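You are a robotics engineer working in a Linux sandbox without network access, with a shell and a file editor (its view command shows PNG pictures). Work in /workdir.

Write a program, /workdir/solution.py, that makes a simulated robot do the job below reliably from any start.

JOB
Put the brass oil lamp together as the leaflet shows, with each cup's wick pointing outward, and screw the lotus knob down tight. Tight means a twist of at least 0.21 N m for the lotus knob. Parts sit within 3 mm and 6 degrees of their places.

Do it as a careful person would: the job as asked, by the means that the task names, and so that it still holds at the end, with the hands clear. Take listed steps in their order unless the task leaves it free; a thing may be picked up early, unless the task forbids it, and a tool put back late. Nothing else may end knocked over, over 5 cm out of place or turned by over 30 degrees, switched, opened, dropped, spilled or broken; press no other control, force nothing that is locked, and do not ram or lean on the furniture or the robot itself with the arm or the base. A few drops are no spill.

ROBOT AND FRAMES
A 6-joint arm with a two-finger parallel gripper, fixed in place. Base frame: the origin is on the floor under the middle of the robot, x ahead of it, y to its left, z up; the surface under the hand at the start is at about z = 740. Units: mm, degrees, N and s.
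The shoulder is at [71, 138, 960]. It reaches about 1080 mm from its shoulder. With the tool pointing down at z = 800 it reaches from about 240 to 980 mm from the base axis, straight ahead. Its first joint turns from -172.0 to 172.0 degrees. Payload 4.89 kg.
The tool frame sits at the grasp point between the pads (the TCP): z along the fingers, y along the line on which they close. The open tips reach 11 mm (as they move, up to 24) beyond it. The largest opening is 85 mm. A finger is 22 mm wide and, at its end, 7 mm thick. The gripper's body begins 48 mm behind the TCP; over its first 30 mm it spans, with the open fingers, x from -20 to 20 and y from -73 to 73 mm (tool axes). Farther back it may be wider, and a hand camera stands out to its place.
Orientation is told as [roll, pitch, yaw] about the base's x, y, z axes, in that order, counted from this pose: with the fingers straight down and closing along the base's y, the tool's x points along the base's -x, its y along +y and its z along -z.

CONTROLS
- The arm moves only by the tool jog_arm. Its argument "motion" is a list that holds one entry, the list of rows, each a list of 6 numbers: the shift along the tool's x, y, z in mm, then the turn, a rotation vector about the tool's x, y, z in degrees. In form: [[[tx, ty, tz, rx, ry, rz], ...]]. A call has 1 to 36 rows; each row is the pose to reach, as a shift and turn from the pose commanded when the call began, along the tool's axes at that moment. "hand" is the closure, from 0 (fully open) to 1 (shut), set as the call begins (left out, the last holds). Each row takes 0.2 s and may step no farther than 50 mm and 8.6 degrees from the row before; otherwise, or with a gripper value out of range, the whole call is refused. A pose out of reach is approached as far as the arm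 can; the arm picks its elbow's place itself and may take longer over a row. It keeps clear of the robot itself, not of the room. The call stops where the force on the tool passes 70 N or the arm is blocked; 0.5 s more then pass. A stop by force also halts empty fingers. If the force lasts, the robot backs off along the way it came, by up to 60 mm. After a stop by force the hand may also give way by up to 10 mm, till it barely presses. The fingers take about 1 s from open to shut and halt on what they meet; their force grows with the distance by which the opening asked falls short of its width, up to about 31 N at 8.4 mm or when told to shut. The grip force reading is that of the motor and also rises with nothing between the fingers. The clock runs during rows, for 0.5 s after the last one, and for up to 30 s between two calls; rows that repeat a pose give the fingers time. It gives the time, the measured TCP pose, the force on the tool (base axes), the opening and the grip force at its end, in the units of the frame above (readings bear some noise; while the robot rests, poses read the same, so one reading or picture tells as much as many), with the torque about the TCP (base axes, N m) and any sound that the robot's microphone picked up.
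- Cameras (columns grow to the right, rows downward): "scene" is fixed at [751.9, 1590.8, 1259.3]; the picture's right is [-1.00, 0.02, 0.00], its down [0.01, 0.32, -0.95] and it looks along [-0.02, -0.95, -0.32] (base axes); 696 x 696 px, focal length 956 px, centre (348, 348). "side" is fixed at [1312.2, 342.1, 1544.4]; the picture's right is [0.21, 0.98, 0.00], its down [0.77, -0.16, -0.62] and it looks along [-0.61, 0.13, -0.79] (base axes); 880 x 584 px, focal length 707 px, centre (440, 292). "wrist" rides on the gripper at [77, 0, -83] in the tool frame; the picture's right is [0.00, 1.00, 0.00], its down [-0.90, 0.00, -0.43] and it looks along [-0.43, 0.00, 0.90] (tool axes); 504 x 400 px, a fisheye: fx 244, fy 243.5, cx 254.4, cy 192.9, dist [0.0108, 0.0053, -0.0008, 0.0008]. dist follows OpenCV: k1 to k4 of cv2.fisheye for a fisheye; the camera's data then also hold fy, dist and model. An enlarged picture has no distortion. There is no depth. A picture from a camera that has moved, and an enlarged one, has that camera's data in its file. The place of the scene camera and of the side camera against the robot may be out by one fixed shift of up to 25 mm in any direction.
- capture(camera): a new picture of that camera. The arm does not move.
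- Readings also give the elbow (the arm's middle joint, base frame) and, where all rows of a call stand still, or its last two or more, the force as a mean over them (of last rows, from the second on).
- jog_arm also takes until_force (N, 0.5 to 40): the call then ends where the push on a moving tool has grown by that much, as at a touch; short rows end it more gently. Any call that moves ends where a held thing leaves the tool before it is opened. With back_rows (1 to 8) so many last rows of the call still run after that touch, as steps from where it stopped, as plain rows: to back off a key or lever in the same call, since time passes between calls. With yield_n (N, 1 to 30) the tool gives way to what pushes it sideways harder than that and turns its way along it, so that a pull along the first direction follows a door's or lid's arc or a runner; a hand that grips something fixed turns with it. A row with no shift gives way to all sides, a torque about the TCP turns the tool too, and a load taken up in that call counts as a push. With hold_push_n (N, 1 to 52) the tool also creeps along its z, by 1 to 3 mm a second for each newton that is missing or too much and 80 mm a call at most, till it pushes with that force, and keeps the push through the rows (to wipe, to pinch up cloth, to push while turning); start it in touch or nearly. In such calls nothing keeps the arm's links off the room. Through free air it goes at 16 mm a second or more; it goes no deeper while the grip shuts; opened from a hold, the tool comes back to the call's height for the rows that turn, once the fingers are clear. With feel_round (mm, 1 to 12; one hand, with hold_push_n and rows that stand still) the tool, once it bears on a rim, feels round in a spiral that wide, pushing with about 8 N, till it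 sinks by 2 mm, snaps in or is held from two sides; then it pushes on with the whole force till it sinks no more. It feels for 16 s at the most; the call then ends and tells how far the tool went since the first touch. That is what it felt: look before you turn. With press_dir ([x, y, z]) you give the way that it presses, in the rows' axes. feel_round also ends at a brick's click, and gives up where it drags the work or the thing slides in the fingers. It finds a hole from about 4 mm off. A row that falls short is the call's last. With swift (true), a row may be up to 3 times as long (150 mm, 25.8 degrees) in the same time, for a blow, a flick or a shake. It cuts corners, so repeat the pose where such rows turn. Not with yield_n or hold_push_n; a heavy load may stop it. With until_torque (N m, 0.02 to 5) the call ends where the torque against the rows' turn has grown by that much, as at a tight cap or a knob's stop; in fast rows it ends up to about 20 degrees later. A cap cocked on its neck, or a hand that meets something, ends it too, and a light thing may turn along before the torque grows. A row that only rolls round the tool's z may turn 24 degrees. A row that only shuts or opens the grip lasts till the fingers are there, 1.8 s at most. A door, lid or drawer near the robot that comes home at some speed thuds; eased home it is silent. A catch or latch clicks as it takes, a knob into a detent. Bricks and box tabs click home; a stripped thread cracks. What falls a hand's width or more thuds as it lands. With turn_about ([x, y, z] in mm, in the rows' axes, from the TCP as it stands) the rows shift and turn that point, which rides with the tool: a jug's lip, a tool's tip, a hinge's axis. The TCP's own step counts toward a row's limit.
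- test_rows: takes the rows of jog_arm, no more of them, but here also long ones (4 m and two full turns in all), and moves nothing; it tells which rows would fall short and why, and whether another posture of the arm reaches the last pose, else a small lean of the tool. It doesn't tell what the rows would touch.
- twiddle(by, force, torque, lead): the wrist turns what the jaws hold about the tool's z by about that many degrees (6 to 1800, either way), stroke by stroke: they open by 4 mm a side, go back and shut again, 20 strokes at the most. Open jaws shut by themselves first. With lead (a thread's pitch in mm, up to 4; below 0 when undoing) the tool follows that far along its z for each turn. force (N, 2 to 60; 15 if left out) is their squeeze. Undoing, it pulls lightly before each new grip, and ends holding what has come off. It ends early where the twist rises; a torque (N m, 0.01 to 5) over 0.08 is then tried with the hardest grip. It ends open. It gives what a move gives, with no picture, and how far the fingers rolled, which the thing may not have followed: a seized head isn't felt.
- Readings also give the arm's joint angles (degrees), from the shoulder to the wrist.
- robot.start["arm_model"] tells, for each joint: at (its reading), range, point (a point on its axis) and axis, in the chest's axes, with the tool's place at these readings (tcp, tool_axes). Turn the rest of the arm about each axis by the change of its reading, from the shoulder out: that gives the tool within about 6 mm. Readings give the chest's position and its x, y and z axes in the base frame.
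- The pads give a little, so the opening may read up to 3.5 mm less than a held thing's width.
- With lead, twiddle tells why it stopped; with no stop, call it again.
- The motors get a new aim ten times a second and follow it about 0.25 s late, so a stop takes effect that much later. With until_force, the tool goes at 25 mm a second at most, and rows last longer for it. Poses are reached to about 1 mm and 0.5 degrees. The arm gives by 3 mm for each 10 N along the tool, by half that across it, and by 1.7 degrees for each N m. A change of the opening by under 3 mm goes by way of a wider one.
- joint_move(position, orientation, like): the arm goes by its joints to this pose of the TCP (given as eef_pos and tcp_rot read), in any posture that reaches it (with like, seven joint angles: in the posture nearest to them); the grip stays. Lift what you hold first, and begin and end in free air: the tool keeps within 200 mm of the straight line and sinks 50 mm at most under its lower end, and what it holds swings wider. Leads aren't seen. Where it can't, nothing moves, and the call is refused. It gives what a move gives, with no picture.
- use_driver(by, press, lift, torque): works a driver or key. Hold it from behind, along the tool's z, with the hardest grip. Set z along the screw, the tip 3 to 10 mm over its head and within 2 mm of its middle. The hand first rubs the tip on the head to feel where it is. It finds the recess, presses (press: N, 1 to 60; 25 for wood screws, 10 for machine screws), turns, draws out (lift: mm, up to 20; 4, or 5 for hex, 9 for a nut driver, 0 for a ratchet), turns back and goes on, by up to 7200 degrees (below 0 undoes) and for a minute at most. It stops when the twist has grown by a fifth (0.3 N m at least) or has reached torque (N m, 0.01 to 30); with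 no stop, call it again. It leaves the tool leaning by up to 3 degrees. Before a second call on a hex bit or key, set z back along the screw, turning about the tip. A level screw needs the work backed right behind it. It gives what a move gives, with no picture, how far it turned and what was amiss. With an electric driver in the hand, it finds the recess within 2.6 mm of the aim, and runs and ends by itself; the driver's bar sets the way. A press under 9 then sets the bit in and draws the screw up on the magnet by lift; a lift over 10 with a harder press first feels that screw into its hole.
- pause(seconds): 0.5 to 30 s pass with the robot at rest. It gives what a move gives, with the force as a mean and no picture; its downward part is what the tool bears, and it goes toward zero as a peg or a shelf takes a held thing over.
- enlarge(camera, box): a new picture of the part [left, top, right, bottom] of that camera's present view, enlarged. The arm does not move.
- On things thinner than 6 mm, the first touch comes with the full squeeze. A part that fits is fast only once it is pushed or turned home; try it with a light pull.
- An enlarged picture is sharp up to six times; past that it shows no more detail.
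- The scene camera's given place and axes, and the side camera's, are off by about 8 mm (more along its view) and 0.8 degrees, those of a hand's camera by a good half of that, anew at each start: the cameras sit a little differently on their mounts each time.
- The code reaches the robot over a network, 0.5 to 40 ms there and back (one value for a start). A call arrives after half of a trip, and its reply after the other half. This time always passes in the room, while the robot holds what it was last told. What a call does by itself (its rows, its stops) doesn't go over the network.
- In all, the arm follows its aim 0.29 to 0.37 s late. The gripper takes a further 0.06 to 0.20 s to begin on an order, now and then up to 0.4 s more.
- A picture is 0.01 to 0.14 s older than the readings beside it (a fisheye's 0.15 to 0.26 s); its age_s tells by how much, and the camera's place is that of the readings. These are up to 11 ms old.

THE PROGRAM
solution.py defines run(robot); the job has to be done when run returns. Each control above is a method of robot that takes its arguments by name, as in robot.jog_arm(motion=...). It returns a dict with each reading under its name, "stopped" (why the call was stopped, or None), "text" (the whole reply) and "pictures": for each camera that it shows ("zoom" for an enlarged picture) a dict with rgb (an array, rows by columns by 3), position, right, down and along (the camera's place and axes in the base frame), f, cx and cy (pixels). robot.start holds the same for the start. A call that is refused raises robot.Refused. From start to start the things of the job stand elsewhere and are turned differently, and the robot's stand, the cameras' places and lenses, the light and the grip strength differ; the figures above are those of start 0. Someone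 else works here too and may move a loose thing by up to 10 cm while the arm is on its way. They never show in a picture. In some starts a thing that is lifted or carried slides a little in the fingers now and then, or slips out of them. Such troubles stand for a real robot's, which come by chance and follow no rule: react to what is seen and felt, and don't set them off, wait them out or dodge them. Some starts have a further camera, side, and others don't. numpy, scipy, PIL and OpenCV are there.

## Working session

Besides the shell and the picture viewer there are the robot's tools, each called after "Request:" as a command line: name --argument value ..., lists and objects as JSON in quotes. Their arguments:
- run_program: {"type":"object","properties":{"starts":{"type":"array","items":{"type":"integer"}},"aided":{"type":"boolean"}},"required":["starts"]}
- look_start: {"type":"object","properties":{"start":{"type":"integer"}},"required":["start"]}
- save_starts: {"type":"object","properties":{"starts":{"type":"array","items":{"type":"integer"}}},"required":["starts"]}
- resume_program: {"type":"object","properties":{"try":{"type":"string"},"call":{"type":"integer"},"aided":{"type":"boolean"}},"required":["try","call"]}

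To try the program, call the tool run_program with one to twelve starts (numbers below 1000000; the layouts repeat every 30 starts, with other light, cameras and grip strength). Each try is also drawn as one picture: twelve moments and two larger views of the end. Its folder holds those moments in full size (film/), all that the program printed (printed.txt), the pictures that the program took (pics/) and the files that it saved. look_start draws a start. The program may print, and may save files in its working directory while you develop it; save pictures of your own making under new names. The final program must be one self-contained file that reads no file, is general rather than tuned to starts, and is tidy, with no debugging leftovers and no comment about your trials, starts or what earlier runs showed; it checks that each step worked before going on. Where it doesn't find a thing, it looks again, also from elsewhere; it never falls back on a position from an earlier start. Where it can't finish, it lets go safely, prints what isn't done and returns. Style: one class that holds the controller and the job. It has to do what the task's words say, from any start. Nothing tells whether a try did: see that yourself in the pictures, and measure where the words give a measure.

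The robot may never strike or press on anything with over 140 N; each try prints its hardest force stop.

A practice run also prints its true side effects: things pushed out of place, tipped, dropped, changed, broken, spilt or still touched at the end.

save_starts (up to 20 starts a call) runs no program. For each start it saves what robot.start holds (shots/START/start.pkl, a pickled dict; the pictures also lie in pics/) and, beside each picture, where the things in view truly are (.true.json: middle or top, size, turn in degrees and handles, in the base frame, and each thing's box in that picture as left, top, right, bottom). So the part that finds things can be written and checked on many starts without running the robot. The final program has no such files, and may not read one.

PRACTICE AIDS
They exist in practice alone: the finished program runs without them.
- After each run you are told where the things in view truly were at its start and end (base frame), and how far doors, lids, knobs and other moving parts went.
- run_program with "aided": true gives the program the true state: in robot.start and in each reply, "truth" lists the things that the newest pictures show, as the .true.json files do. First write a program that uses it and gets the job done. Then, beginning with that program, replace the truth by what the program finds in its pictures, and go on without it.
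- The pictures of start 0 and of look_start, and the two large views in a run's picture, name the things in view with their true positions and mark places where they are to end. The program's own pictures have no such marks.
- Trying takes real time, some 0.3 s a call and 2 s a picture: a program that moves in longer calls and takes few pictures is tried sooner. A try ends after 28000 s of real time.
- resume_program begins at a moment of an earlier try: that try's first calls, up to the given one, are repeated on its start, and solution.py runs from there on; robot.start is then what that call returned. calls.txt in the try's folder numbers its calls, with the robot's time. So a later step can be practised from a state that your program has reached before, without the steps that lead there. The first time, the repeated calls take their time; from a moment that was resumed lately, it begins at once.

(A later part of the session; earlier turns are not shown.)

```bash
cd /workdir; sed -n 1,480p job.py
```

```text
# ---------------------------------------------------------------- the job

STATIONS = ((0, 150), (1, 125), (1, 55), (0, 90), (0, 30), (0, -30), (0, -90), (-1, -55), (-1, -125), (0, -150))
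TILTS = (0, 6, -6, 12, -12, 20, -20, 28, -28, 36, 42, 48)
LEANS = np.arange(-62., 47, 6)
YAWS = np.arange(0., 360, 6)
NOTHING = np.zeros((0, 3))
MAST = np.vstack([circle(55, z) for z in range(1320, 1500, 20)]) + [-165, -145, 0]  # the robot's own
ROOMY = .55  # share of the wanted room that is good enough
SETTLE = 4  # rows of rest after which the arm stands still for a picture
TORQUE, PITCH = .26, 1.25


def thing(name, axes, place):
    """A part, or with no name something else of brass, and where its base is."""
    return Record(name=name, axes=axes, place=place, skin=(KIT[name] if name else STRANGER).skin)


def stranger_at(place):
    return thing(None, np.eye(3), place)


def points_of(things):
    return np.vstack([NOTHING, *(each.skin @ each.axes.T + each.place for each in things)])


def without(things, *some):
    return [each for each in things if each not in some]


def apart(place, things):
    """Whether a place on the table is clear of these things."""
    return cKDTree(points_of(things)).query(place + 5 * UP)[0] > 15


def hiding(views, things):
    """Copies of the views that are blank where these things are."""
    views, points = deepcopy(views), thinned(points_of(things), 6)
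    for view in views:
        blank_out(view, points)
    return views


def upright(part):
    return part.axes[2, 2] > .99


class Trouble(Exception):
    """A step went wrong; the text says how."""


class LampBuilder:
    def __init__(self, robot):
        self.robot, self.state = robot, robot.start
        self.lens = view_of(robot.start['pictures']['wrist'])
        place, axes = self.pose()
        self.mount = self.given_mount = Record(at=(self.lens.eye - place) @ axes, axes=self.lens.axes @ axes)
        self.foot = TABLE * UP
        self.rim = self.cloud = self.clutter = NOTHING
        self.leaflets, self.slid = [], []
        self.loose, self.built, self.emptied, self.held = [], [], [], None
        self.last = None  # the part that was held last, where it was then
        self.level = None  # the height from which the hand came down to a part or a seat
        self.surveyed = self.tight = False
        self.troubles = Counter()

    def doubt(self, text):
        """Stops for a fresh look at everything, unless this doubt has had one already."""
        if not self.troubles[len(self.built), text]:
            raise Trouble(text)

    # ------------------------------------------------------------ moving

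    def pose(self):
        turned = Rotation.from_euler('xyz', self.state['tcp_rot'], degrees=True).as_matrix()
        return np.array(self.state['eef_pos'], float), turned @ DOWN

    def order(self, control, **arguments):
        """Runs one of the robot's controls and sees that the held part is still there."""
        self.state = control(**arguments)
        if self.held:
            self.last = self.carried()
            if self.state['gripper_width'] < self.held.width - 2 and self.state['grasp_force'] < 3:
                self.held = None
                raise Trouble(f'the {self.last.name} slipped out of the fingers')

    def follow(self, places, axes, rest=0, **options):
        """Runs through the poses and rests on the last; False if the arm was stopped."""
        rows = np.minimum(np.arange(len(places) + rest), len(places) - 1)
        places, axes = places[rows], axes[rows]
        while len(places):
            here, frame = self.pose()
            rows = np.c_[(places - here) @ frame, rotvec(frame.T @ axes)][:36]
            rows = rows[np.cumsum(np.linalg.norm(rows[:, 3:], axis=1) > 165) == 0]
            self.order(self.robot.jog_arm, motion=[rows.tolist()], **options)
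            if self.state['stopped']:
                return False
            places, axes = places[len(rows):], axes[len(rows):]
        return True

    def go(self, place, axes, rest=0, **options):
        if not self.follow(*leg(self.pose(), (place, axes)), rest, **options):
            self.order(self.robot.pause, seconds=.5)
            raise Trouble('the arm was stopped on its way')
        if np.linalg.norm(self.pose()[0] - place) > 12:
            raise Trouble('the arm fell short')

    def sink(self, place, axes, force=4, gentle=9):
        """Goes straight down to a pose, the last millimetres slowly; False if the tool met something."""
        depth = max(self.pose()[0][2] - place[2], .5)
        heights = np.r_[depth - .5, np.arange(depth - 40, gentle, -40), np.arange(gentle, -1, -1.5)]
        places = place + heights[(heights >= 0) & (heights < depth), None] * UP
        return self.follow(places, np.array([axes] * len(places)), until_force=force)

    def rise(self, height):
        place, axes = self.pose()
        self.go(place + height * UP, axes)

    def withdraw(self):
        """Goes back up the way that the hand came down."""
        if self.level:
            self.rise(self.level - self.pose()[0][2])
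        self.level = None

    def orbit(self, pose, centre, first, last, **options):
        """Turns the hand about the plumb line through centre, from one angle to another, counted from a pose."""
        turns = turn(np.linspace(first, last, 2 + int(abs(last - first) / 5))[1:, None] * UP)
        return self.follow(centre + turns @ (pose[0] - centre), turns @ pose[1], 1, **options)

    def fingers(self, width):
        self.go(*self.pose(), hand=1 - np.clip(width, 0, 85) / 85)

    def release(self):
        self.held = None
        self.fingers(self.state['gripper_width'] + 11)

    def lamp(self):
        return [Record(skin=FOOT.skin, axes=np.eye(3), place=self.foot), *self.built]

    def obstacles(self, *but, seat=None, finished=False):
        """Points on all that stands about, but for some things and for what lies right under a seat."""
        points = np.r_[self.clutter, points_of(without(self.loose + self.lamp() + self.leaflets, *but))]
        if seat:
            points = points[(span(points - seat.place) > 45) | (points[:, 2] > seat.place[2] + 2)]
        return cKDTree(np.vstack([points, MAST, ROD + self.foot, CROWN + self.foot if finished else NOTHING]))

    def room(self, obstacles, places, axes, balls, spare=8):
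        """For each pose, the least share of the wanted room that is left round arm and hand; -9 if out of reach."""
        swing, bend, roll, centres, radii = posture(places, axes)
        able = (bend > spare) & (bend < 158 - spare) & (np.maximum(np.abs(roll), np.abs(swing)) < 176 - spare)
        share = np.where(able, np.minimum(.5 + bend / 30, 2), -9)
        grip = places[able, None] + balls[:, :3] @ axes[able].swapaxes(1, 2)
        for centres, radii, wanted in ((centres[able], radii, 15), (grip, balls[:, 3], balls[:, 4])):
            height = centres[..., 2] - self.foot[2] - radii
            gaps = obstacles.query(centres, distance_upper_bound=np.max(radii + 2 * wanted))[0] - radii
            shares = np.minimum(gaps / wanted, np.where(radii < 10, height + 2, height / wanted))
            share[able] = np.minimum(share[able], shares.min(1))
        return share

    def carried(self):
        """The held part as it is in the room."""
        tcp, tool = self.pose()
        return thing(self.held.name, tool @ self.held.axes, tcp + tool @ self.held.place)

    def body(self, width=None):
        """The hand and what it holds, as balls in the tool frame."""
        balls = hand(np.clip(width or self.state['gripper_width'], 0, 85))
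        if self.held:
            skin = thinned(points_of([self.held]), 8)
            balls = np.r_[balls, np.c_[skin, np.tile([4, 5], (len(skin), 1))]]
        return balls

    def travel(self, place, axes, width=None):
        """Goes to a pose by the shortest way that leaves room, and opens the fingers to a width if one is given."""
        obstacles, balls = self.obstacles(), self.body(width) * [1, 1, 1, 1, 3]
        ends, frames = map(np.array, zip(self.pose(), (place, axes)))
        at_ends = self.room(obstacles, ends, frames, balls, 0).clip(-1)

        def margin(route, step):
            places, frames = path(route, step)
            away = np.linalg.norm(places[:, None] - ends, axis=2)
            need = np.minimum(at_ends + away / 20, at_ends.clip(0) + away / 200).min(1).clip(None, 1)
            room = self.room(obstacles, places, frames, balls, 0)
            return (room - need).min() + 2 * min(0, room.min() - min(0, *at_ends))

        route, found = find_route(self.pose(), (place, axes), margin)
        if found < -.8:
            raise Trouble('the arm has no free way')
        for pose in route[1:]:
            self.go(*pose, rest=SETTLE * (pose is route[-1]), **({'hand': 1 - width / 85} if width else {}))

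    # ------------------------------------------------------------ looking

    def aimed(self, view):
        view.eye, view.axes = view.tcp + view.tool @ self.mount.at, self.mount.axes @ view.tool.T
        return view

    def look(self, points=None, hide=(), past_hand=True):
        """A picture of the hand's camera, enlarged round the points if given; blank at the hand and what is to hide."""
        tcp, tool = self.pose()
        if points is None:
            picture = self.robot.capture(camera='wrist')['pictures']['wrist']
        else:
            self.lens.tcp, self.lens.tool = tcp, tool
            pixels, size = project(self.aimed(self.lens), points), np.array(self.lens.grey.shape[::-1])
            half = int(np.clip(np.ptp(pixels, axis=0).max() * .6 + 4, 42, size.min() / 2))
            middle = np.clip((pixels.min(0) + pixels.max(0)) / 2, half, size - half).astype(int)
            box = np.r_[middle - half, middle + half].tolist()
            picture = self.robot.enlarge(camera='wrist', box=box)['pictures']['zoom']
        view = view_of(picture)
        view.tcp, view.tool = tcp, view.axes.T @ self.given_mount.axes
        balls = self.body()[:None if past_hand else 0]
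        blank_out(self.aimed(view), tcp + balls[:, :3] @ tool.T, balls[:, 3])
        return hiding([view], hide)[0]

    def overhead(self, centre, turned, tilt=8, back=30, height=350):
        """A pose high above everything from which the camera looks down on a place."""
        way = bearing(centre - SHOULDER)
        axes = tool_axes(way + turned, tilt)
        place = np.r_[centre[:2], self.foot[2] + height] - back * heading(way + turned)
        while posture(place[None], axes[None])[1][0] < 38:
            place = place - 10 * heading(way)
        return place, axes

    def station(self, side, turned, wider=0):
        """One of the poses, over the foot and to both sides of it, from which the table is searched."""
        centre = SHOULDER + turn(side * (17 + 5 * wider) * UP) @ (self.foot - SHOULDER)
        return self.overhead(centre, turned, 8 + 7 * wider, 30 + 50 * wider)

    def inspect(self, place, hide=()):
        """Close views of what is at a place, from up to four directions that differ as much as may be."""
        axes = tool_axes(*np.array([(yaw, tilt) for yaw in YAWS[::3] for tilt in (-20, 0, 20, 36)]).T)
        places, obstacles, views = place + 15 * UP - 120 * axes[:, :, 2], self.obstacles(), []
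        eyes = places + axes @ self.mount.at
        sight = obstacles.query(np.linspace(place + 15 * UP, eyes, 30)[10:])[0].min(0)
        merit = (self.room(obstacles, places, axes, self.body()) > 1.5) * (60 + 7 * sight.clip(0, 20))
        chosen = []
        while len(chosen) < 4 and merit.max() > 40:
            chosen.append(np.argmax(merit - eyes[:, 2] / 100))
            merit = np.minimum(merit, np.linalg.norm(eyes - eyes[chosen[-1]], axis=1))
        for i in sorted(chosen, key=posture(places, axes)[2].__getitem__):
            self.travel(places[i], axes[i])
            views.append(self.look(np.r_[circle(50, 0), circle(50, 40)] + place, hide))
        return views

    def table_grid(self, centre, half, cell):
        x, y = np.mgrid[-half:half + 1:cell, -half:half + 1:cell]
        return np.dstack([centre[0] + x, centre[1] + y, np.full(x.shape, self.foot[2])])

    def spot_foot(self, views, centre, half, cell):
        """The foot's likeliest place in a square."""
        places = self.table_grid(centre, half, cell).reshape(-1, 3)
        places = places[(span(places - SHOULDER) > 250) & (span(places - SHOULDER) < 1000)]
        scores = np.concatenate([foot_scores(views, some) for some in np.array_split(places, 8)])
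        return places[scores.argmax()]

    def calibrate(self, views):
        """Finds the foot and the camera's true seat on the hand together, from views all round the foot."""
        stiffness, moved = np.array([0, 0, 60, .3, .3, .3, 20, 20, 20]), np.zeros(9)
        moved[2] = self.foot[2] - TABLE
        for reach in (12, 6, 3, 1.5, 1):
            matrix, offsets, errors = [], [], []
            for view in map(self.aimed, views):
                rim = outline(view, FOOT.shape, np.eye(3), self.foot)
                points, way, offset, error = measure(view, rim, np.eye(3), self.foot, reach)
                matrix.append(np.c_[way, -way @ view.tool, -np.radians(np.cross(points - view.eye, way)) @ view.tool])
                offsets.append(offset)
                errors.append(error)
            step = solve(*map(np.concatenate, (matrix, offsets, errors)), reach / 3, stiffness + .01, -moved)
            moved += step
            self.foot = self.foot + step[:3]
            self.mount = Record(at=self.mount.at + step[3:6], axes=self.mount.axes @ turn(step[6:]).T)
        return fit(list(map(self.aimed, views)), FOOT.shape, np.eye(3), self.foot, reaches=(1.5,))[2]

    def survey(self):
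        """Finds the foot, calibrates the camera on it, and maps all that stands in the way."""
        self.rise(max(self.foot[2] + 350 - self.pose()[0][2], 0))
        scene = view_of(self.robot.capture(camera='scene')['pictures']['scene'])
        pairs, zooms = [], []
        self.foot = self.spot_foot([scene], SHOULDER, 1000, 10)
        for side, turned in STATIONS:
            place, axes = self.station(side, turned)
            self.go(place, axes, SETTLE)
            first = self.look()
            if not side:
                self.foot = self.spot_foot([first], self.foot, 30 if pairs else 200, 5)
                zooms.append(self.look(circle(80, 0) + self.foot))
            self.go(place - 45 * axes[:, 1] - 15 * UP, axes, SETTLE)
            pairs.append((first, self.look()))
        if self.calibrate(zooms) < .5:
            self.mount, self.foot = self.given_mount, TABLE * UP
            raise Trouble('the lamp foot was not found')
        self.map_obstacles(pairs)
        for height, tilt, back in ((ROD_TOP + 30, 36, 15), (115, 36, 80), (105, 0, 100)):
            for place, axes in self.views_round(height, tilt, back):
                self.travel(place, axes)
                zooms.append(self.look(circle(66, 0) + self.foot))
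                _, found, match = fit(zooms[-1:], FOOT.shape, np.eye(3), self.foot, ANY_WAY[:3])
                if match < .3 or span(found - self.foot) > 8:
                    self.doubt('the lamp foot is no longer where it was')
        self.calibrate(zooms)
        self.map_obstacles(pairs)
        self.surveyed = True

    def views_round(self, height, tilt, back):
        """Up to three roomy poses that face the foot from different sides."""
        yaws = bearing(self.foot - SHOULDER) + np.arange(-150., 151, 10)
        places, axes = self.foot + height * UP - back * heading(yaws), tool_axes(yaws, tilt)
        roomy = np.flatnonzero(self.room(self.obstacles(), places, axes, self.body()) > 1.5)
        if not len(roomy):
            return []
        chosen = np.unique(roomy[np.abs(roomy[:, None] - np.linspace(3, 27, 3 if tilt else 2)).argmin(0)])
        here = posture(*(np.array([x]) for x in self.pose()))[2][0]
        return [(places[i], axes[i]) for i in (chosen if here > 0 else chosen[::-1])]

    def map_obstacles(self, pairs):
        """Finds the table's rim, the leaflets and the clutter from pairs of views."""
        clouds, table = [stereo(*map(self.aimed, pair)) for pair in pairs], self.foot[2]
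        clouds = [cloud[(span(cloud - self.foot) < 800) & (span(cloud - SHOULDER) > 190)] for cloud in clouds]
        self.leaflets, self.cloud = [], agreed(clouds, table + 15, np.inf)
        while leaflet := find_leaflet(self.cloud, self.foot):
            self.leaflets.append(leaflet)
            points = (self.cloud - leaflet.place) @ leaflet.axes
            self.cloud = self.cloud[(cKDTree(BOARD).query(points)[0] > 25) & (off_sole(points) > 0)]
        on_table = np.r_[agreed(clouds, table - 12, table + 12), points_of(self.lamp() + self.leaflets)]
        self.rim = ConvexHull(on_table[:, :2]).equations
        self.set_clutter()

    def inland(self, points):
        """How far points lie inside the table's rim."""
        return -(points[:, :2] @ self.rim[:, :2].T + self.rim[:, 2]).max(1)

    def set_clutter(self):
        """Takes the points that belong to no part, low specks apart, as solid down to the table.

        Bare steel hardly shows in the pictures, so what stands high, well apart from the kit, counts as higher still.
        """
        table, kit = self.foot[2], points_of(self.lamp() + self.parts())
        self.cloud = self.cloud[cKDTree(np.r_[kit, ROD + self.foot]).query(self.cloud)[0] > 22]
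        solid = np.r_[self.cloud[self.cloud[:, 2] > table + 45], crowded(self.cloud, 30, 40)]
        away = (span(self.cloud - self.foot) > 260) & (span(self.cloud - SHOULDER) > 300)
        high = crowded(self.cloud[away & (self.cloud[:, 2] > table + 35)], 30, 25)
        kit = np.array([self.foot, *(part.place for part in self.standing())])
        high = thinned(high[cKDTree(kit[:, :2]).query(high[:, :2])[0] > 130] * [1, 1, 0] + (table + 230) * UP, 8)
        solid = np.vstack([np.r_[solid, high] - drop * UP for drop in range(0, 300, 8)])
        self.clutter = thinned(solid[solid[:, 2] > table + 5], 6)

    # ------------------------------------------------------------ reading the lamp

    def wanted(self):
        """The names of the parts that are still to be built in, in their order."""
        names = list(ORDER)
        for part in self.built:
            names.remove(part.name)
        return names

    def cups(self):
        return [part for part in self.built if part.name == CUP]

    def rod_seat(self, name):
        height = FOOT.height + sum(KIT[other].height for other in ORDER[:ORDER.index(name)] if other != CUP)
        return Record(place=self.foot + height * UP, depth=ROD_TOP - height, folds=5,
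                      yaw=bearing(self.foot - SHOULDER) + 36 if name == CARRIER else None)

    def peg_seats(self):
        carrier = self.built[ORDER.index(CARRIER)]
        return [Record(place=carrier.place + PEG_REACH * heading(yaw) + PEG_SEAT * UP, depth=PEG_TOP - PEG_SEAT,
                       folds=1, yaw=yaw) for yaw in bearing(carrier.axes[:, 0]) + np.arange(0, 360, 72)]

    def next_seat(self, name):
        """Where a part goes; for a cup, the farthest free peg."""
        if name != CUP:
            return self.rod_seat(name)
        free = [seat for seat in self.peg_seats() if all(span(seat.place - cup.place) > 30 for cup in self.cups())]
        return max(free, key=lambda seat: span(seat.place - SHOULDER))

    def fit_lamp(self, views, free=SHIFT, reaches=(6, 3, 1.5)):
        """Fits the lamp as far as it is built: (turn, place, match)."""
        shape = FOOT.shape + [piece @ part.axes.T + part.place - self.foot
                              for part in self.built for piece in KIT[part.name].shape]
        return fit(views, shape, np.eye(3), self.foot, free, reaches, 300)

    def move_lamp(self, axes, place):
        for part in self.built:
            part.axes, part.place = axes @ part.axes, place + axes @ (part.place - self.foot)
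        self.foot = place

    def track_foot(self, views, reaches=(6, 3, 1.5)):
        """Follows the foot by a few millimetres; False if it isn't there."""
        _, place, match = fit(views, FOOT.shape, np.eye(3), self.foot, SHIFT, reaches)
        if match > .2:
            self.move_lamp(np.eye(3), place)
        return match > .2

    def check_rod(self):
        """Looks whether the next part, if it was let go over the rod, is on it: then brass hides the steel there."""
        name = self.last.name
        if self.wanted()[:1] != [name] or name == CUP or span(self.last.place - self.foot) > 25:
            return
        self.travel(*self.overhead(self.foot, 60 * (-1) ** self.troubles.total()))
        view = self.look(np.r_[circle(70, 0), circle(10, ROD_TOP)] + self.foot)
        if not self.track_foot([view]):
            self.doubt('the lamp is no longer where it was')
        seat = self.rod_seat(name)
        line = seat.place + 3.5 * heading(bearing(view.eye - seat.place)) \
            + np.linspace(.45, .85, 9)[:, None] * min(KIT[name].height, seat.depth) * UP
        rod, foot = (np.nanmedian(sample(view.tint, project(view, p))) for p in (line, circle(50, 14) + self.foot))
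        if rod > np.interp(seat.depth, (50, 110, 200), (.7, .82, .93)) * foot:  # low down, the steel mirrors the foot
            self.built.append(thing(name, np.eye(3), seat.place))

    def check_pegs(self):
        """Looks from plumb above how the carrier is turned and which pegs bear cups."""
        if CARRIER in self.wanted():
            return
        self.travel(*self.overhead(self.foot, 150, tilt=-6, back=-68, height=310))
        view = self.look(circle(92, 150) + self.foot)
        if BOWL in self.wanted():
            self.track_foot([view])
        self.built, carrier = without(self.built, *self.cups()), self.built[ORDER.index(CARRIER)]
        carrier.axes = best_turn([view], carrier.axes, carrier.place, np.arange(-36., 36), SPOKES, SPOKES @ turn(36 * UP))
        for seat in self.peg_seats():
            axes, place, match = fit([view], KIT[CUP].shape[:-1], turn(seat.yaw * UP), seat.place)
            if match > .2 and brassiness([view], place + circle(15, 24)).mean() > .6:
                self.built.append(thing(CUP, axes, seat.place))
        axes, place, match = self.fit_lamp([view], SHIFT_AND_TURN)
        self.move_lamp(axes, self.foot)
        if match < .3 or span(place - self.foot) > 3:
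            self.doubt('the lamp is no longer where it was')

    # ------------------------------------------------------------ taking stock

    def take_stock(self, wider):
        """Finds the lamp as it stands, and the brass things round it, and names them from enlarged views."""
        stations, above, zooms = [self.station(*station, wider) for station in STATIONS], [], []
        for pose in stations:
            self.travel(*pose)
            above.append(self.look())
        if not self.track_foot(above):
            self.move_lamp(np.eye(3), self.spot_foot(above, self.foot, 130, 5))
            if not self.track_foot(above, (12, 6, 3, 1.5)):
                raise Trouble('the lamp foot was not found')
        if self.last:
            self.check_rod()
            self.check_pegs()
        above = hiding(above, self.lamp() + [Record(skin=PRINT, axes=x.axes, place=x.place) for x in self.leaflets])
        places = self.brass_spots(above)
        for i in (8, 7, 2, 1, 0, 3, 5, 9, 6, 4):
            fresh = []
            for place in places:
                if shows(above[i], place) and sum(shows(view, place) for view in zooms) < 3 \
                        and not any(shows(view, place) for view in fresh) and span(place - above[i].eye) < 430:
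                    if not fresh:
                        self.travel(*stations[i])
                    fresh.append(self.look(circle(80, 10) + place, self.lamp()))
            zooms += fresh
        before, self.loose = self.loose, self.name_parts(places, zooms)
        self.find_strangers(above)
        self.set_clutter()
        self.examine_changes(before, above)

    def brass_spots(self, views):
        """The places on the table round the lamp where something of brass stands."""
        grid = self.table_grid(self.foot, 550, 3)
        brass = cv2.morphologyEx(brassiness(views, grid + 10 * UP), cv2.MORPH_CLOSE, np.ones((5, 5)))
        solid = cv2.GaussianBlur(brass, (0, 0), 1) > .7
        depth = cv2.GaussianBlur(distance_transform_edt(solid) * 3, (0, 0), 1.2)
        peaks = (depth == maximum_filter(depth, 9)) & (depth > 4) & (span(grid - self.foot) > 70)
        return list(grid[peaks][np.argsort(-depth[peaks])])

    def name_parts(self, places, zooms):
        """The parts that stand at these places, named so that they best make up what is still to be built in."""
        wanted, fits, parts = Counter(self.wanted()), [], []
        for place in places:
            views = [view for view in zooms if shows(view, place)]
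            for name in wanted if views else ():
                guess = place if name == CARRIER else best_shift(views, KIT[name].skin, place)[0]
                axes, base, match = fit_part(views, name, np.eye(3), guess, reaches=(9, 4, 2, 1.5))
                if match > .42:
```

```bash
cd /workdir; sed -n 481,964p job.py
```

```text
                    fits.append((match - .25 / len(views) - span(base - self.foot) / 2000, name, axes, base))
        for _, name, axes, place in sorted(fits, key=lambda found: -found[0]):
            if wanted[name] > 0 and apart(place, parts):
                parts.append(thing(name, axes, place))
                wanted[name] -= 1
        return parts

    def parts(self):
        return [each for each in self.loose if each.name]

    def standing(self, name=None):
        return [part for part in self.parts() if upright(part) and name in (None, part.name)]

    def missing(self):
        return list(Counter(self.wanted()) - Counter(part.name for part in self.loose))

    def find_strangers(self, views):
        """Notes the brass that is left in the views besides the known parts."""
        self.loose = self.parts()
        for place in self.brass_spots(hiding(views, self.loose)):
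            if apart(place, self.loose):
                self.loose.append(stranger_at(place))

    def note(self, part):
        self.loose = [each for each in self.loose if each.name or apart(each.place, [part])] + [part]

    def examine_changes(self, before, views):
        """Looks closely at the parts that have moved, and at the other brass things as long as a part is missing."""
        def known(each):
            return any(old.name == each.name and upright(old) and span(old.place - each.place) < (4 if old.name else 15)
                       for old in before)

        unsure = []
        for part in self.parts():
            if before and not known(part):
                self.loose = without(self.loose, part) + [stranger_at(part.place)]
                if not self.examine(self.loose[-1]):
                    unsure.append(part)
        self.find_strangers(views)
        for each in sorted(self.loose, key=lambda each: (known(each), span(each.place - self.foot))):
            if not each.name and self.missing() and each in self.loose:
                self.examine(each)
        for part in unsure:
            if part.name in self.missing():
                self.note(part)

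    def examine(self, stranger):
        """Looks closely whether a thing is one of the missing parts, standing or fallen; True if it is."""
        views = self.inspect(stranger.place, self.lamp() + self.parts())
        if len(views) < 2:
            return False
        name, axes, place, match = max(((name, *fit_tumbled(views, name, stranger.place)) for name in self.missing()),
                                       key=lambda found: found[3])
        part = thing(name, axes, place)
        if match < .38 or abs(points_of([part])[:, 2].min() - self.foot[2] - 8) > 14:
            return False
        if upright(part):
            part.axes = turn(bearing(axes[:, 0]) * UP)
        self.loose = without(self.loose, stranger)
        self.note(part)
        return True

    # ------------------------------------------------------------ choosing a grip

    def grip_room(self, obstacles, kind, place, tilt, lift, spread=14):
        """For each of the yaws, the room round the robot while it comes down by lift to grip a part at a place."""
        offsets, axes = grip_pose(kind, YAWS, tilt)
        room, balls = np.full(len(YAWS), 1.), hand(min(kind.width + spread, 85))
        for height in np.linspace(0, lift, 3 + int(lift / 45)):
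            if (fair := room > -2).any():
                room[fair] = np.minimum(room[fair], self.room(obstacles, place + offsets[fair] + height * UP,
                                                              axes[fair], balls))
        return room

    def plan(self, parts, *gone, seat=None, tilts=TILTS, finished=False):
        """The roomiest way to take one of these standing parts and, if a seat is given, to set it there."""
        kind, best, seat_room = KIT[parts[0].name], Record(score=-np.inf), -9
        takes = [self.obstacles(part, *gone, finished=finished) for part in parts]
        puts = self.obstacles(parts[0], *gone, seat=seat)
        turned = YAWS - YAWS[:, None]
        effort = (np.abs(wrap(YAWS + 90 - bearing(self.pose()[1][:, 1])))[:, None] + np.abs(wrap(turned))) / 30000
        for tilt in tilts:
            cost = abs(tilt) / 200
            if best.score > .9 - cost:
                break
            put = self.grip_room(puts, kind, seat.place, tilt, seat.depth + 25, 9) if seat else np.ones(len(YAWS))
            seat_room = max(seat_room, put.max())
            for part, obstacles in zip(parts, takes):
                lift = 35 if part.place[2] > self.foot[2] + 100 else kind.height - kind.floor + 45
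                take, yaw = self.grip_room(obstacles, kind, part.place, tilt, lift), bearing(part.axes[:, 0])
                askew = (90 - np.abs(np.abs(wrap(YAWS - yaw)) - 90)) * (part.name == CUP)
                room = np.minimum(np.where(askew < 37, take, -9)[:, None], put)
                if seat and seat.yaw is not None:
                    room[np.abs(wrap((yaw + turned - seat.yaw) * seat.folds)) > 3 * seat.folds] = -9
                score = room - effort - cost - askew[:, None] / 400
                i, j = np.unravel_index(score.argmax(), score.shape)
                if score[i, j] > best.score:
                    end = yaw + turned[i, j]
                    if seat and seat.yaw is not None:
                        end -= wrap((end - seat.yaw) * seat.folds) / seat.folds
                    offset, axes = grip_pose(kind, YAWS[i], tilt)
                    best = Record(score=score[i, j], room=room[i, j], part=part, offset=offset, axes=axes, lift=lift,
                                  width=kind.width, opening=min(kind.width + 14, 85), end=turn(end * UP))
        best.seat, best.seat_room = seat, seat_room
        return best

    def plan_righting(self, part, *gone):
        """The best way to pinch a fallen part and to stand it up, or to lay it where and how that can be done."""
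        kind, axis, obstacles = KIT[part.name], part.axes[:, 2], self.obstacles(part, *gone)
        tilt, best = np.degrees(np.arccos(np.clip(axis[2], -1, 1))), Record(score=-np.inf, room=-9, part=part)
        ways = [bearing(axis)] if tilt < 170 else bearing(part.axes[:, 0]) + YAWS[::30 if part.name == CUP else 5]
        for way, side in product(ways, (1, -1)):
            axes = tool_axes(way + 90 - 90 * side, LEANS)
            tips = kind.belly * axis + 7 * axes[:, :, 2]
            tips[:, 2] = np.maximum(tips[:, 2], self.foot[2] + 1.5 - part.place[2] + 11 * np.abs(axes[:, 2, 0]))
            offsets = tips - finger_tip(kind.girth) * axes[:, :, 2]
            across = 2 * np.abs((kind.skin @ part.axes.T - kind.belly * axis) @ axes[0, :, 1]).max()
            opening = min((kind.girth if part.name == CARRIER else across) + 14, 85)
            room = np.min([self.room(obstacles, part.place + offsets + height * UP, axes, hand(width))
                           for height, width in ((0, kind.girth), (0, opening), (25, opening), (60, opening))], 0)
            righted = side * (LEANS - LEANS[:, None])
            left = np.abs(tilt - righted)
            steady = (left < .8 * kind.steady) | (np.abs(left[..., None] - kind.rests).min(2) < 15)
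            score = np.where(steady & (room[:, None] > .1), room[:, None].clip(None, 1) - left / 100, -np.inf) \
                - (np.abs(LEANS) + np.abs(LEANS[:, None])) / 1000
            i, j = np.unravel_index(score.argmax(), score.shape)
            if score[i, j] > best.score:
                best = Record(score=score[i, j], room=room[i], part=part, offset=offsets[i], axes=axes[i], lift=60,
                              width=kind.girth, opening=opening, end=turn(righted[i, j] * heading(way - 90)) @ part.axes)
        best.seat = None
        return best

    def knob_tilts(self):
        """The least tilt with which the hand reaches the knob on the rod all through a stroke."""
        seat, ahead = self.rod_seat(KNOB), np.abs(wrap(YAWS - bearing(self.foot - SHOULDER))) < 50
        obstacles = self.obstacles(*(part for part in self.built if part.name == KNOB), seat=seat)
        return [max((0, 12, 20, 28, 36, 48), key=lambda tilt: min(
            self.grip_room(obstacles, KIT[KNOB], seat.place, tilt, 40)[ahead].min(), .8))]

    # ------------------------------------------------------------ handling parts

    def approach(self, way):
        self.travel(way.part.place + way.offset + way.lift * UP, way.axes, way.opening)
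        self.level = self.pose()[0][2]

    def grip(self, way):
        """Comes down from above a part and shuts the fingers on it."""
        place = way.part.place + way.offset
        for gap in (5, 0):
            if not self.sink(place + gap * UP, way.axes, gentle=3):
                if self.pose()[0][2] > place[2] + 1:
                    raise Trouble(f'the fingers met something on the way to the {way.part.name}')
                self.rise(1.5)
        self.fingers(0)
        if not way.width - 5 < self.state['gripper_width'] < max(way.opening - 9, way.width + 4):
            raise Trouble(f'the fingers did not close on the {way.part.name}')

    def take(self, way):
        """Looks once more where a loose part is, grips it no harder than it needs, and lifts it."""
        part = way.part
        self.approach(way)
        view = self.look(points_of([part]), without(self.loose + self.lamp(), part))
        axes, place, match = fit_part([view], part.name, part.axes, part.place)
        if match < .25:
            self.doubt(f'the {part.name} is not where it was')
        else:
            part.place = place
            if upright(part) and way.axes[2, 2] < -.96 and np.linalg.norm(rotvec(axes @ part.axes.T)) < 10:
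                part.axes = axes
        self.grip(way)
        squeeze = max(4, 8.4 * KIT[part.name].force / max(self.state['grasp_force'], 20))
        self.fingers(min(way.width, self.state['gripper_width']) - squeeze)
        tcp, tool = self.pose()
        self.held = thing(part.name, tool.T @ part.axes, (part.place - tcp) @ tool * [1, 0, 1])
        self.held.width = self.state['gripper_width']
        self.loose = without(self.loose, part)
        self.emptied.append(part.place)
        self.withdraw()

    def check_grip(self):
        """Looks how far the held part has slid down in the fingers."""
        held, shape = self.held, KIT[self.held.name].shape
        view = self.look(points_of([self.carried()]), past_hand=False)
        view.eye, view.axes, down = self.mount.at, self.mount.axes, -view.tool[2]
        lever = held.place - [0, 0, finger_tip(held.width) - 6]
        ways = np.array([[*down, 0, 0, 0], [*np.radians(np.cross([0, 1, 0], lever)), 0, 1, 0]])
        _, place, match = max((fit([view], shape, held.axes, held.place + slid * down, ways, (4, 2, 1.5))
                               for slid in (0, 4, 8)), key=lambda found: found[2])
        if match > max(.35, fit([view], shape, held.axes, held.place, ways[:0], (1.5,))[2] + .1):
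            held.place = held.place + down * ((place - held.place) @ down)

    def holding(self, place, axes):
        """The tool's pose that holds the part at a place and with these axes."""
        tool = axes @ self.held.axes.T
        return place - tool @ self.held.place, tool

    def enter(self, seat, axes):
        """Brings the held part's hole onto the tip of the rod or peg, trying round about where it bears on the rim."""
        tip, name = seat.place + seat.depth * UP, self.held.name
        for attempt, aside in enumerate(np.r_[np.zeros((2, 3)), circle(1.6, 0, 6), circle(3.2, 0, 10)]):
            if attempt:
                self.rise(12)
            if attempt % 6 == 1:
                self.check_grip()
            for gap in (9, 6, 3.5):
                self.sink(*self.holding(tip + aside + gap * UP, axes), gentle=0)
                if span(self.carried().place - tip - aside) < .9:
                    break
            self.sink(*self.holding(tip + aside - 6 * UP, axes), gentle=15)
            if self.carried().place[2] < tip[2] - (1.3 if name == KNOB else 3):
                return
        raise Trouble(f'the {name} does not slip on')

    def put(self, seat, axes):
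        """Lowers the held part onto the rod, a peg or the table, and lets go; the knob gets its first turns."""
        name = self.held.name
        self.travel(*self.holding(seat.place + (max(seat.depth, 10) + 25) * UP, axes))
        self.level = self.pose()[0][2]
        if seat.depth:
            _, place, match = self.fit_lamp([self.look(points_of(self.lamp()), self.loose)])
            if match < .2 or span(place - self.foot) > 3:
                self.doubt('the lamp is no longer where it was')
            self.enter(seat, axes)
        if seat.depth and name == KNOB:
            self.held = None
            self.screw(720)
        else:
            if self.carried().place[2] > seat.place[2] + 12:
                self.sink(*self.holding(seat.place + 8 * UP, axes), force=12, gentle=0)
            if not self.sink(*self.holding(seat.place + (.5 if name == CUP else -.5) * UP, axes)) and name == CUP:
                self.rise(2)
            self.release()
        self.withdraw()

    def set_down(self, axes):
        """Sets the held part, leaning as these axes do, on a clear place of the table where it is easily taken again."""
        part, obstacles = thing(self.held.name, axes, np.zeros(3)), self.obstacles(finished=True)
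        known = np.array([self.foot, *(each.place for each in self.loose), *self.emptied])
        places = (known + np.array([.25, .5, .75, 1])[:, None, None, None] * (known[:, None] - known)).reshape(-1, 3)
        places = thinned(places * [1, 1, 0] + self.foot[2] * UP, 30)
        clear = obstacles.query(places + 10 * UP)[0] - span(points_of([part])).max()
        merit = np.minimum(clear, 50) / 40 - np.abs(span(places - SHOULDER) - 690) / 300 \
            - np.maximum(170 - span(places - self.foot), 0) / 120 - span(places - self.pose()[0]) / 500
        turns = turn(YAWS[:, None] * UP) @ axes
        offsets, tools = self.holding(np.zeros(3), turns)
        balls = hand(self.held.width)
        lowest = min(points_of([part])[:, 2].min(), (offsets[0, 2] + balls[:, :3] @ tools[0, 2] - balls[:, 3]).min() - 1)
        lead = int(round(bearing(axes[:, 0 if upright(part) else 2]) / 6)) + 30
        balls, best = hand(min(self.held.width + 11, 85)), (-np.inf,)
        for i in np.argsort(-merit)[:16]:
            base = places[i] - lowest * UP
            room = np.min([self.room(obstacles, base + offsets + height * UP, tools, balls) for height in (0, 35)], 0)
            again = self.grip_room(obstacles, KIT[part.name], places[i], 42 * (axes[2, 2] < .8), 45).clip(0)
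            score = 3 * room.clip(None, 1) + np.roll(again, -lead) + again.mean() + merit[i] - np.abs(wrap(YAWS)) / 2000
            best = max(best, (score.max(), i, score.argmax()))
        part.place, part.axes = places[best[1]] - lowest * UP, turns[best[2]]
        stood = upright(self.carried())
        self.put(Record(place=part.place, depth=0), part.axes)
        if stood:
            self.loose.append(part)
        else:
            self.loose.append(stranger_at(points_of([part]).mean(0) * [1, 1, 0] + self.foot[2] * UP))
            self.examine(self.loose[-1])

    def screw(self, angle):
        """Turns the gripped knob by up to this angle and lets go of it; True if it got tight."""
        pose = self.pose()
        if pose[1][2, 2] < -.995:
            self.order(self.robot.twiddle, by=angle, force=30, torque=TORQUE, lead=PITCH)
            return 'torque asked for' in str(self.state['stopped'])
        start, at = wrap(bearing(self.foot - SHOULDER) + 135 - bearing(pose[1][:, 1])), 0
        for _ in range(angle // 90):
            self.orbit(pose, self.foot, at, start)
            self.fingers(0)
            tight, at = not self.orbit(pose, self.foot, start, start - 90, until_torque=TORQUE), start - 90
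            self.release()
            if tight:
                return True
        return False

    # ------------------------------------------------------------ making room

    def move_aside(self, way):
        self.take(way)
        self.set_down(way.part.axes if upright(way.part) else way.end)

    def leaflet_goals(self, leaflet, way):
        """Poses on the table, the nearest first, in which a leaflet is well clear of the robot on a way."""
        ends = [(way.part.place, np.eye(3), way.lift)]
        if way.seat:
            ends.append((way.seat.place, way.end @ way.part.axes.T, way.seat.depth + 25))
        poses = [(place + turned @ way.offset + height * UP, turned @ way.axes)
                 for place, turned, lift in ends for height in np.linspace(0, lift, 3)]
        tcps, tools = map(np.array, zip(*poses))
        balls, (*_, centres, radii) = hand(way.opening)[::3], posture(tcps, tools)
        centres = np.concatenate([centres, tcps[:, None] + balls[:, :3] @ tools.swapaxes(1, 2)], 1)
        moves = np.array(list(product(range(-150, 151, 30), range(-300, 301, 30), range(-60, 61, 15))))
        moves = moves[np.argsort(np.linalg.norm(moves * [1.5, 1, 5], axis=1))]
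        frames, places = turn(moves[:, 2:] * UP) @ leaflet.axes, leaflet.place + moves * [1, 1, 0] @ leaflet.axes.T
        steady, board = self.inland(places + 64 * frames[:, :, 0]) > 50, cKDTree(BOARD)
        for axes, place in zip(frames[steady], places[steady]):
            gaps = board.query((centres - place) @ axes, distance_upper_bound=120)[0] - np.r_[radii, balls[:, 3]]
            if gaps.min() > 25 and board.query((SHOULDER - place) @ axes)[0] > 230:
                yield axes, place

    def shift_leaflet(self, leaflet, way):
        """Slides a leaflet out of a way if there is a free place for it; True if so."""
        obstacles = self.obstacles(leaflet, finished=True)
        about = thinned(obstacles.data * [1, 1, 0], 12)
        for axes, place in self.leaflet_goals(leaflet, way):
            frames, places = glide(leaflet, axes, place)
            gaps = off_sole((about - places[:, None]) @ frames)
            for pinch in PINCHES if (gaps > np.minimum(gaps[0] - 2, 20)).all() else ():
                if self.room(obstacles, places + frames @ pinch.at, frames @ pinch.axes, hand(70)).min() > 1:
                    self.slid.append((leaflet, pinch, leaflet.axes, leaflet.place))
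                    self.slide(leaflet, pinch, axes, place)
                    return True
        return False

    def slide(self, leaflet, pinch, axes, place):
        """Pinches a leaflet by its top edge and slides it over the table to a pose."""
        way = Record(part=leaflet, offset=leaflet.axes @ pinch.at, axes=leaflet.axes @ pinch.axes,
                     lift=70, width=6.5, opening=70)
        self.approach(way)
        self.grip(way)
        frames, places = glide(leaflet, axes, place)
        arrived = self.follow(places + frames @ pinch.at, frames @ pinch.axes, 2, until_force=8)
        tcp, tool = self.pose()
        leaflet.axes = turn(bearing(tool @ pinch.axes[0]) * UP)
        leaflet.place = (tcp - leaflet.axes @ pinch.at) * [1, 1, 0] + place[2] * UP
        self.fingers(way.opening)
        self.withdraw()
        if not arrived:
            raise Trouble('the leaflet does not slide')

    def put_leaflets_back(self):
        while self.slid:
            self.slide(*self.slid[-1])
            self.slid.pop()

    def make_room(self, planner, way):
        """Moves a leaflet, a neighbour or the part itself to a better place if that gives more room; False if not."""
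        for leaflet in self.leaflets:
            if (wish := planner(leaflet)).room > max(way.room + .2, 0) and self.shift_leaflet(leaflet, wish):
                return True
        alike = self.standing(way.part.name) if way.seat else []
        near = [part for part in without(self.standing(), way.part, *alike) if span(part.place - way.part.place) < 170]
        for i, part in enumerate(alike + near):
            after = way.seat_room if i < len(alike) else planner(part).room
            if after > way.room + .2 and (detour := self.plan([part])).room > max(way.room + .2, -.5):
                self.move_aside(detour)
                return True
        return False

    def roomy_way(self, planner):
        """The planner's way, once up to three things that take its room are moved; planner(thing) omits a thing."""
        way = planner()
        for _ in range(3):
            if way.room > ROOMY or not self.make_room(planner, way):
                break
            way = planner()
        return way

    def stand_up_fallen(self):
        for _ in range(4):
            fallen = without(self.parts(), *self.standing())
            if not fallen:
                return
            easiest = max(fallen, key=lambda part: self.plan_righting(part).score)
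            if (way := self.roomy_way(partial(self.plan_righting, easiest))).room < 0:
                return
            self.move_aside(way)

    def clear_surroundings(self):
        """Moves the parts that the lamp's arms and cups would keep the hand from."""
        for part in [part for part in self.standing() if ORDER.index(part.name) > ORDER.index(CARRIER)]:
            if part in self.loose and (later := self.plan([part], *self.leaflets, finished=True).room) < ROOMY:
                if self.plan([part], *self.leaflets).room > max(later + .2, 0):
                    if (way := self.roomy_way(partial(self.plan, [part]))).room > 0:
                        self.move_aside(way)

    # ------------------------------------------------------------ the steps

    def add(self, name):
        """Builds in one part and checks that it is there."""
        seat, tilts = self.next_seat(name), self.knob_tilts() if name == KNOB else TILTS
        if not self.standing(name):
            raise Trouble(f'the {name} was not found' if name in self.missing() else f'the {name} has fallen over')
        way = self.roomy_way(lambda *gone: self.plan(self.standing(name), *gone, seat=seat, tilts=tilts))
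        if way.room < -.5:
            raise Trouble(f'there is no room to take the {name}')
        count = len(self.built)
        self.take(way)
        self.put(seat, way.end)
        if name != CUP:
            self.check_rod()
        if name in (CARRIER, CUP):
            self.check_pegs()
        if len(self.built) <= count:
            raise Trouble(f'the {name} is not on the lamp')

    def set_wicks(self, limits):
        """Measures where the wicks point and twists the cups that are off by more than the round's limit."""
        for limit in limits:
            self.check_pegs()
            if CUP in self.wanted():
                raise Trouble('a cup has come off')
            errors = []
            for cup in self.cups():
                cup.axes, place, _ = fit_part([self.look(points_of([cup]))], CUP, cup.axes, cup.place)
                errors.append(wrap(bearing(place - self.foot) - bearing(cup.axes[:, 0])))
            if np.abs(errors).max() <= limit:
                return
            for cup, error in zip(self.cups(), errors):
                if abs(error) > limit and (way := self.plan([cup])).room > 0:
                    self.approach(way)
                    self.grip(way)
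                    self.orbit(self.pose(), cup.place, 0, error)
                    self.release()
                    self.withdraw()
        raise Trouble('a wick does not point outward')

    def tighten(self):
        """Screws the knob tight and checks that it has come down on the bead."""
        knob, seat = next(part for part in self.built if part.name == KNOB), self.rod_seat(KNOB)
        knob.place = seat.place + 4 * UP
        way = self.plan([knob], tilts=self.knob_tilts())
        if way.room < -.5:
            raise Trouble('the lotus knob is out of reach')
        self.approach(way)
        self.grip(way)
        twisted = any(self.screw(1080) for _ in range(3))
        self.withdraw()
        if not twisted:
            raise Trouble('the lotus knob does not get tight')
        _, place, match = fit(self.inspect(seat.place), KIT[KNOB].shape, np.eye(3), knob.place, ANY_WAY[:3], (8, 4, 2, 1.5))
        if match < .2:
            self.doubt('the lotus knob is hard to see')
        elif place[2] > seat.place[2] + 3:
            raise Trouble('the lotus knob is not down on the bead')
        self.tight = True

    def assemble(self):
        while wanted := self.wanted():
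            self.stand_up_fallen()
            if wanted[0] in (COLLAR, CARRIER):
                self.clear_surroundings()
            if wanted[0] == SHORT_STEM:
                self.set_wicks((2.5, 3, 3.5, 4.5, 5))
            self.add(wanted[0])
        if not self.tight:
            self.tighten()
        self.put_leaflets_back()
        self.set_wicks((4, 4.5, 5, 5))

    def back_off(self):
        """Lifts the hand clear and puts down what it still holds."""
        self.order(self.robot.pause, seconds=2)
        if not self.held and self.state['grasp_force'] > 5 or self.state['gripper_width'] < 15:
            self.fingers(max(self.state['gripper_width'] + 11, 32))
        self.withdraw()
        if self.held:
            self.set_down(self.carried().axes)

    def build(self):
        """Does the job; after any trouble it takes stock anew and goes on from what it finds."""
        repeats = 0
        while repeats < 4 and self.troubles.total() < 20:
            try:
                if self.troubles:
                    self.back_off()
                if not self.surveyed:
                    self.survey()
                self.take_stock(wider=max(repeats - 1, 0))
                self.assemble()
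                return print('The lamp is built and its knob is tight.')
            except Exception as trouble:  # a refused call or a picture that yields nothing is a trouble too
                print(f'Trouble: {trouble}.')
                self.troubles[len(self.built), str(trouble)] += 1
                repeats = self.troubles[len(self.built), str(trouble)]
        with suppress(Trouble, self.robot.Refused):
            self.back_off()
            self.put_leaflets_back()
        print('Not done:', ', '.join(self.wanted() + ['tightening the knob'] * (not self.tight)) or 'setting the wicks')
```

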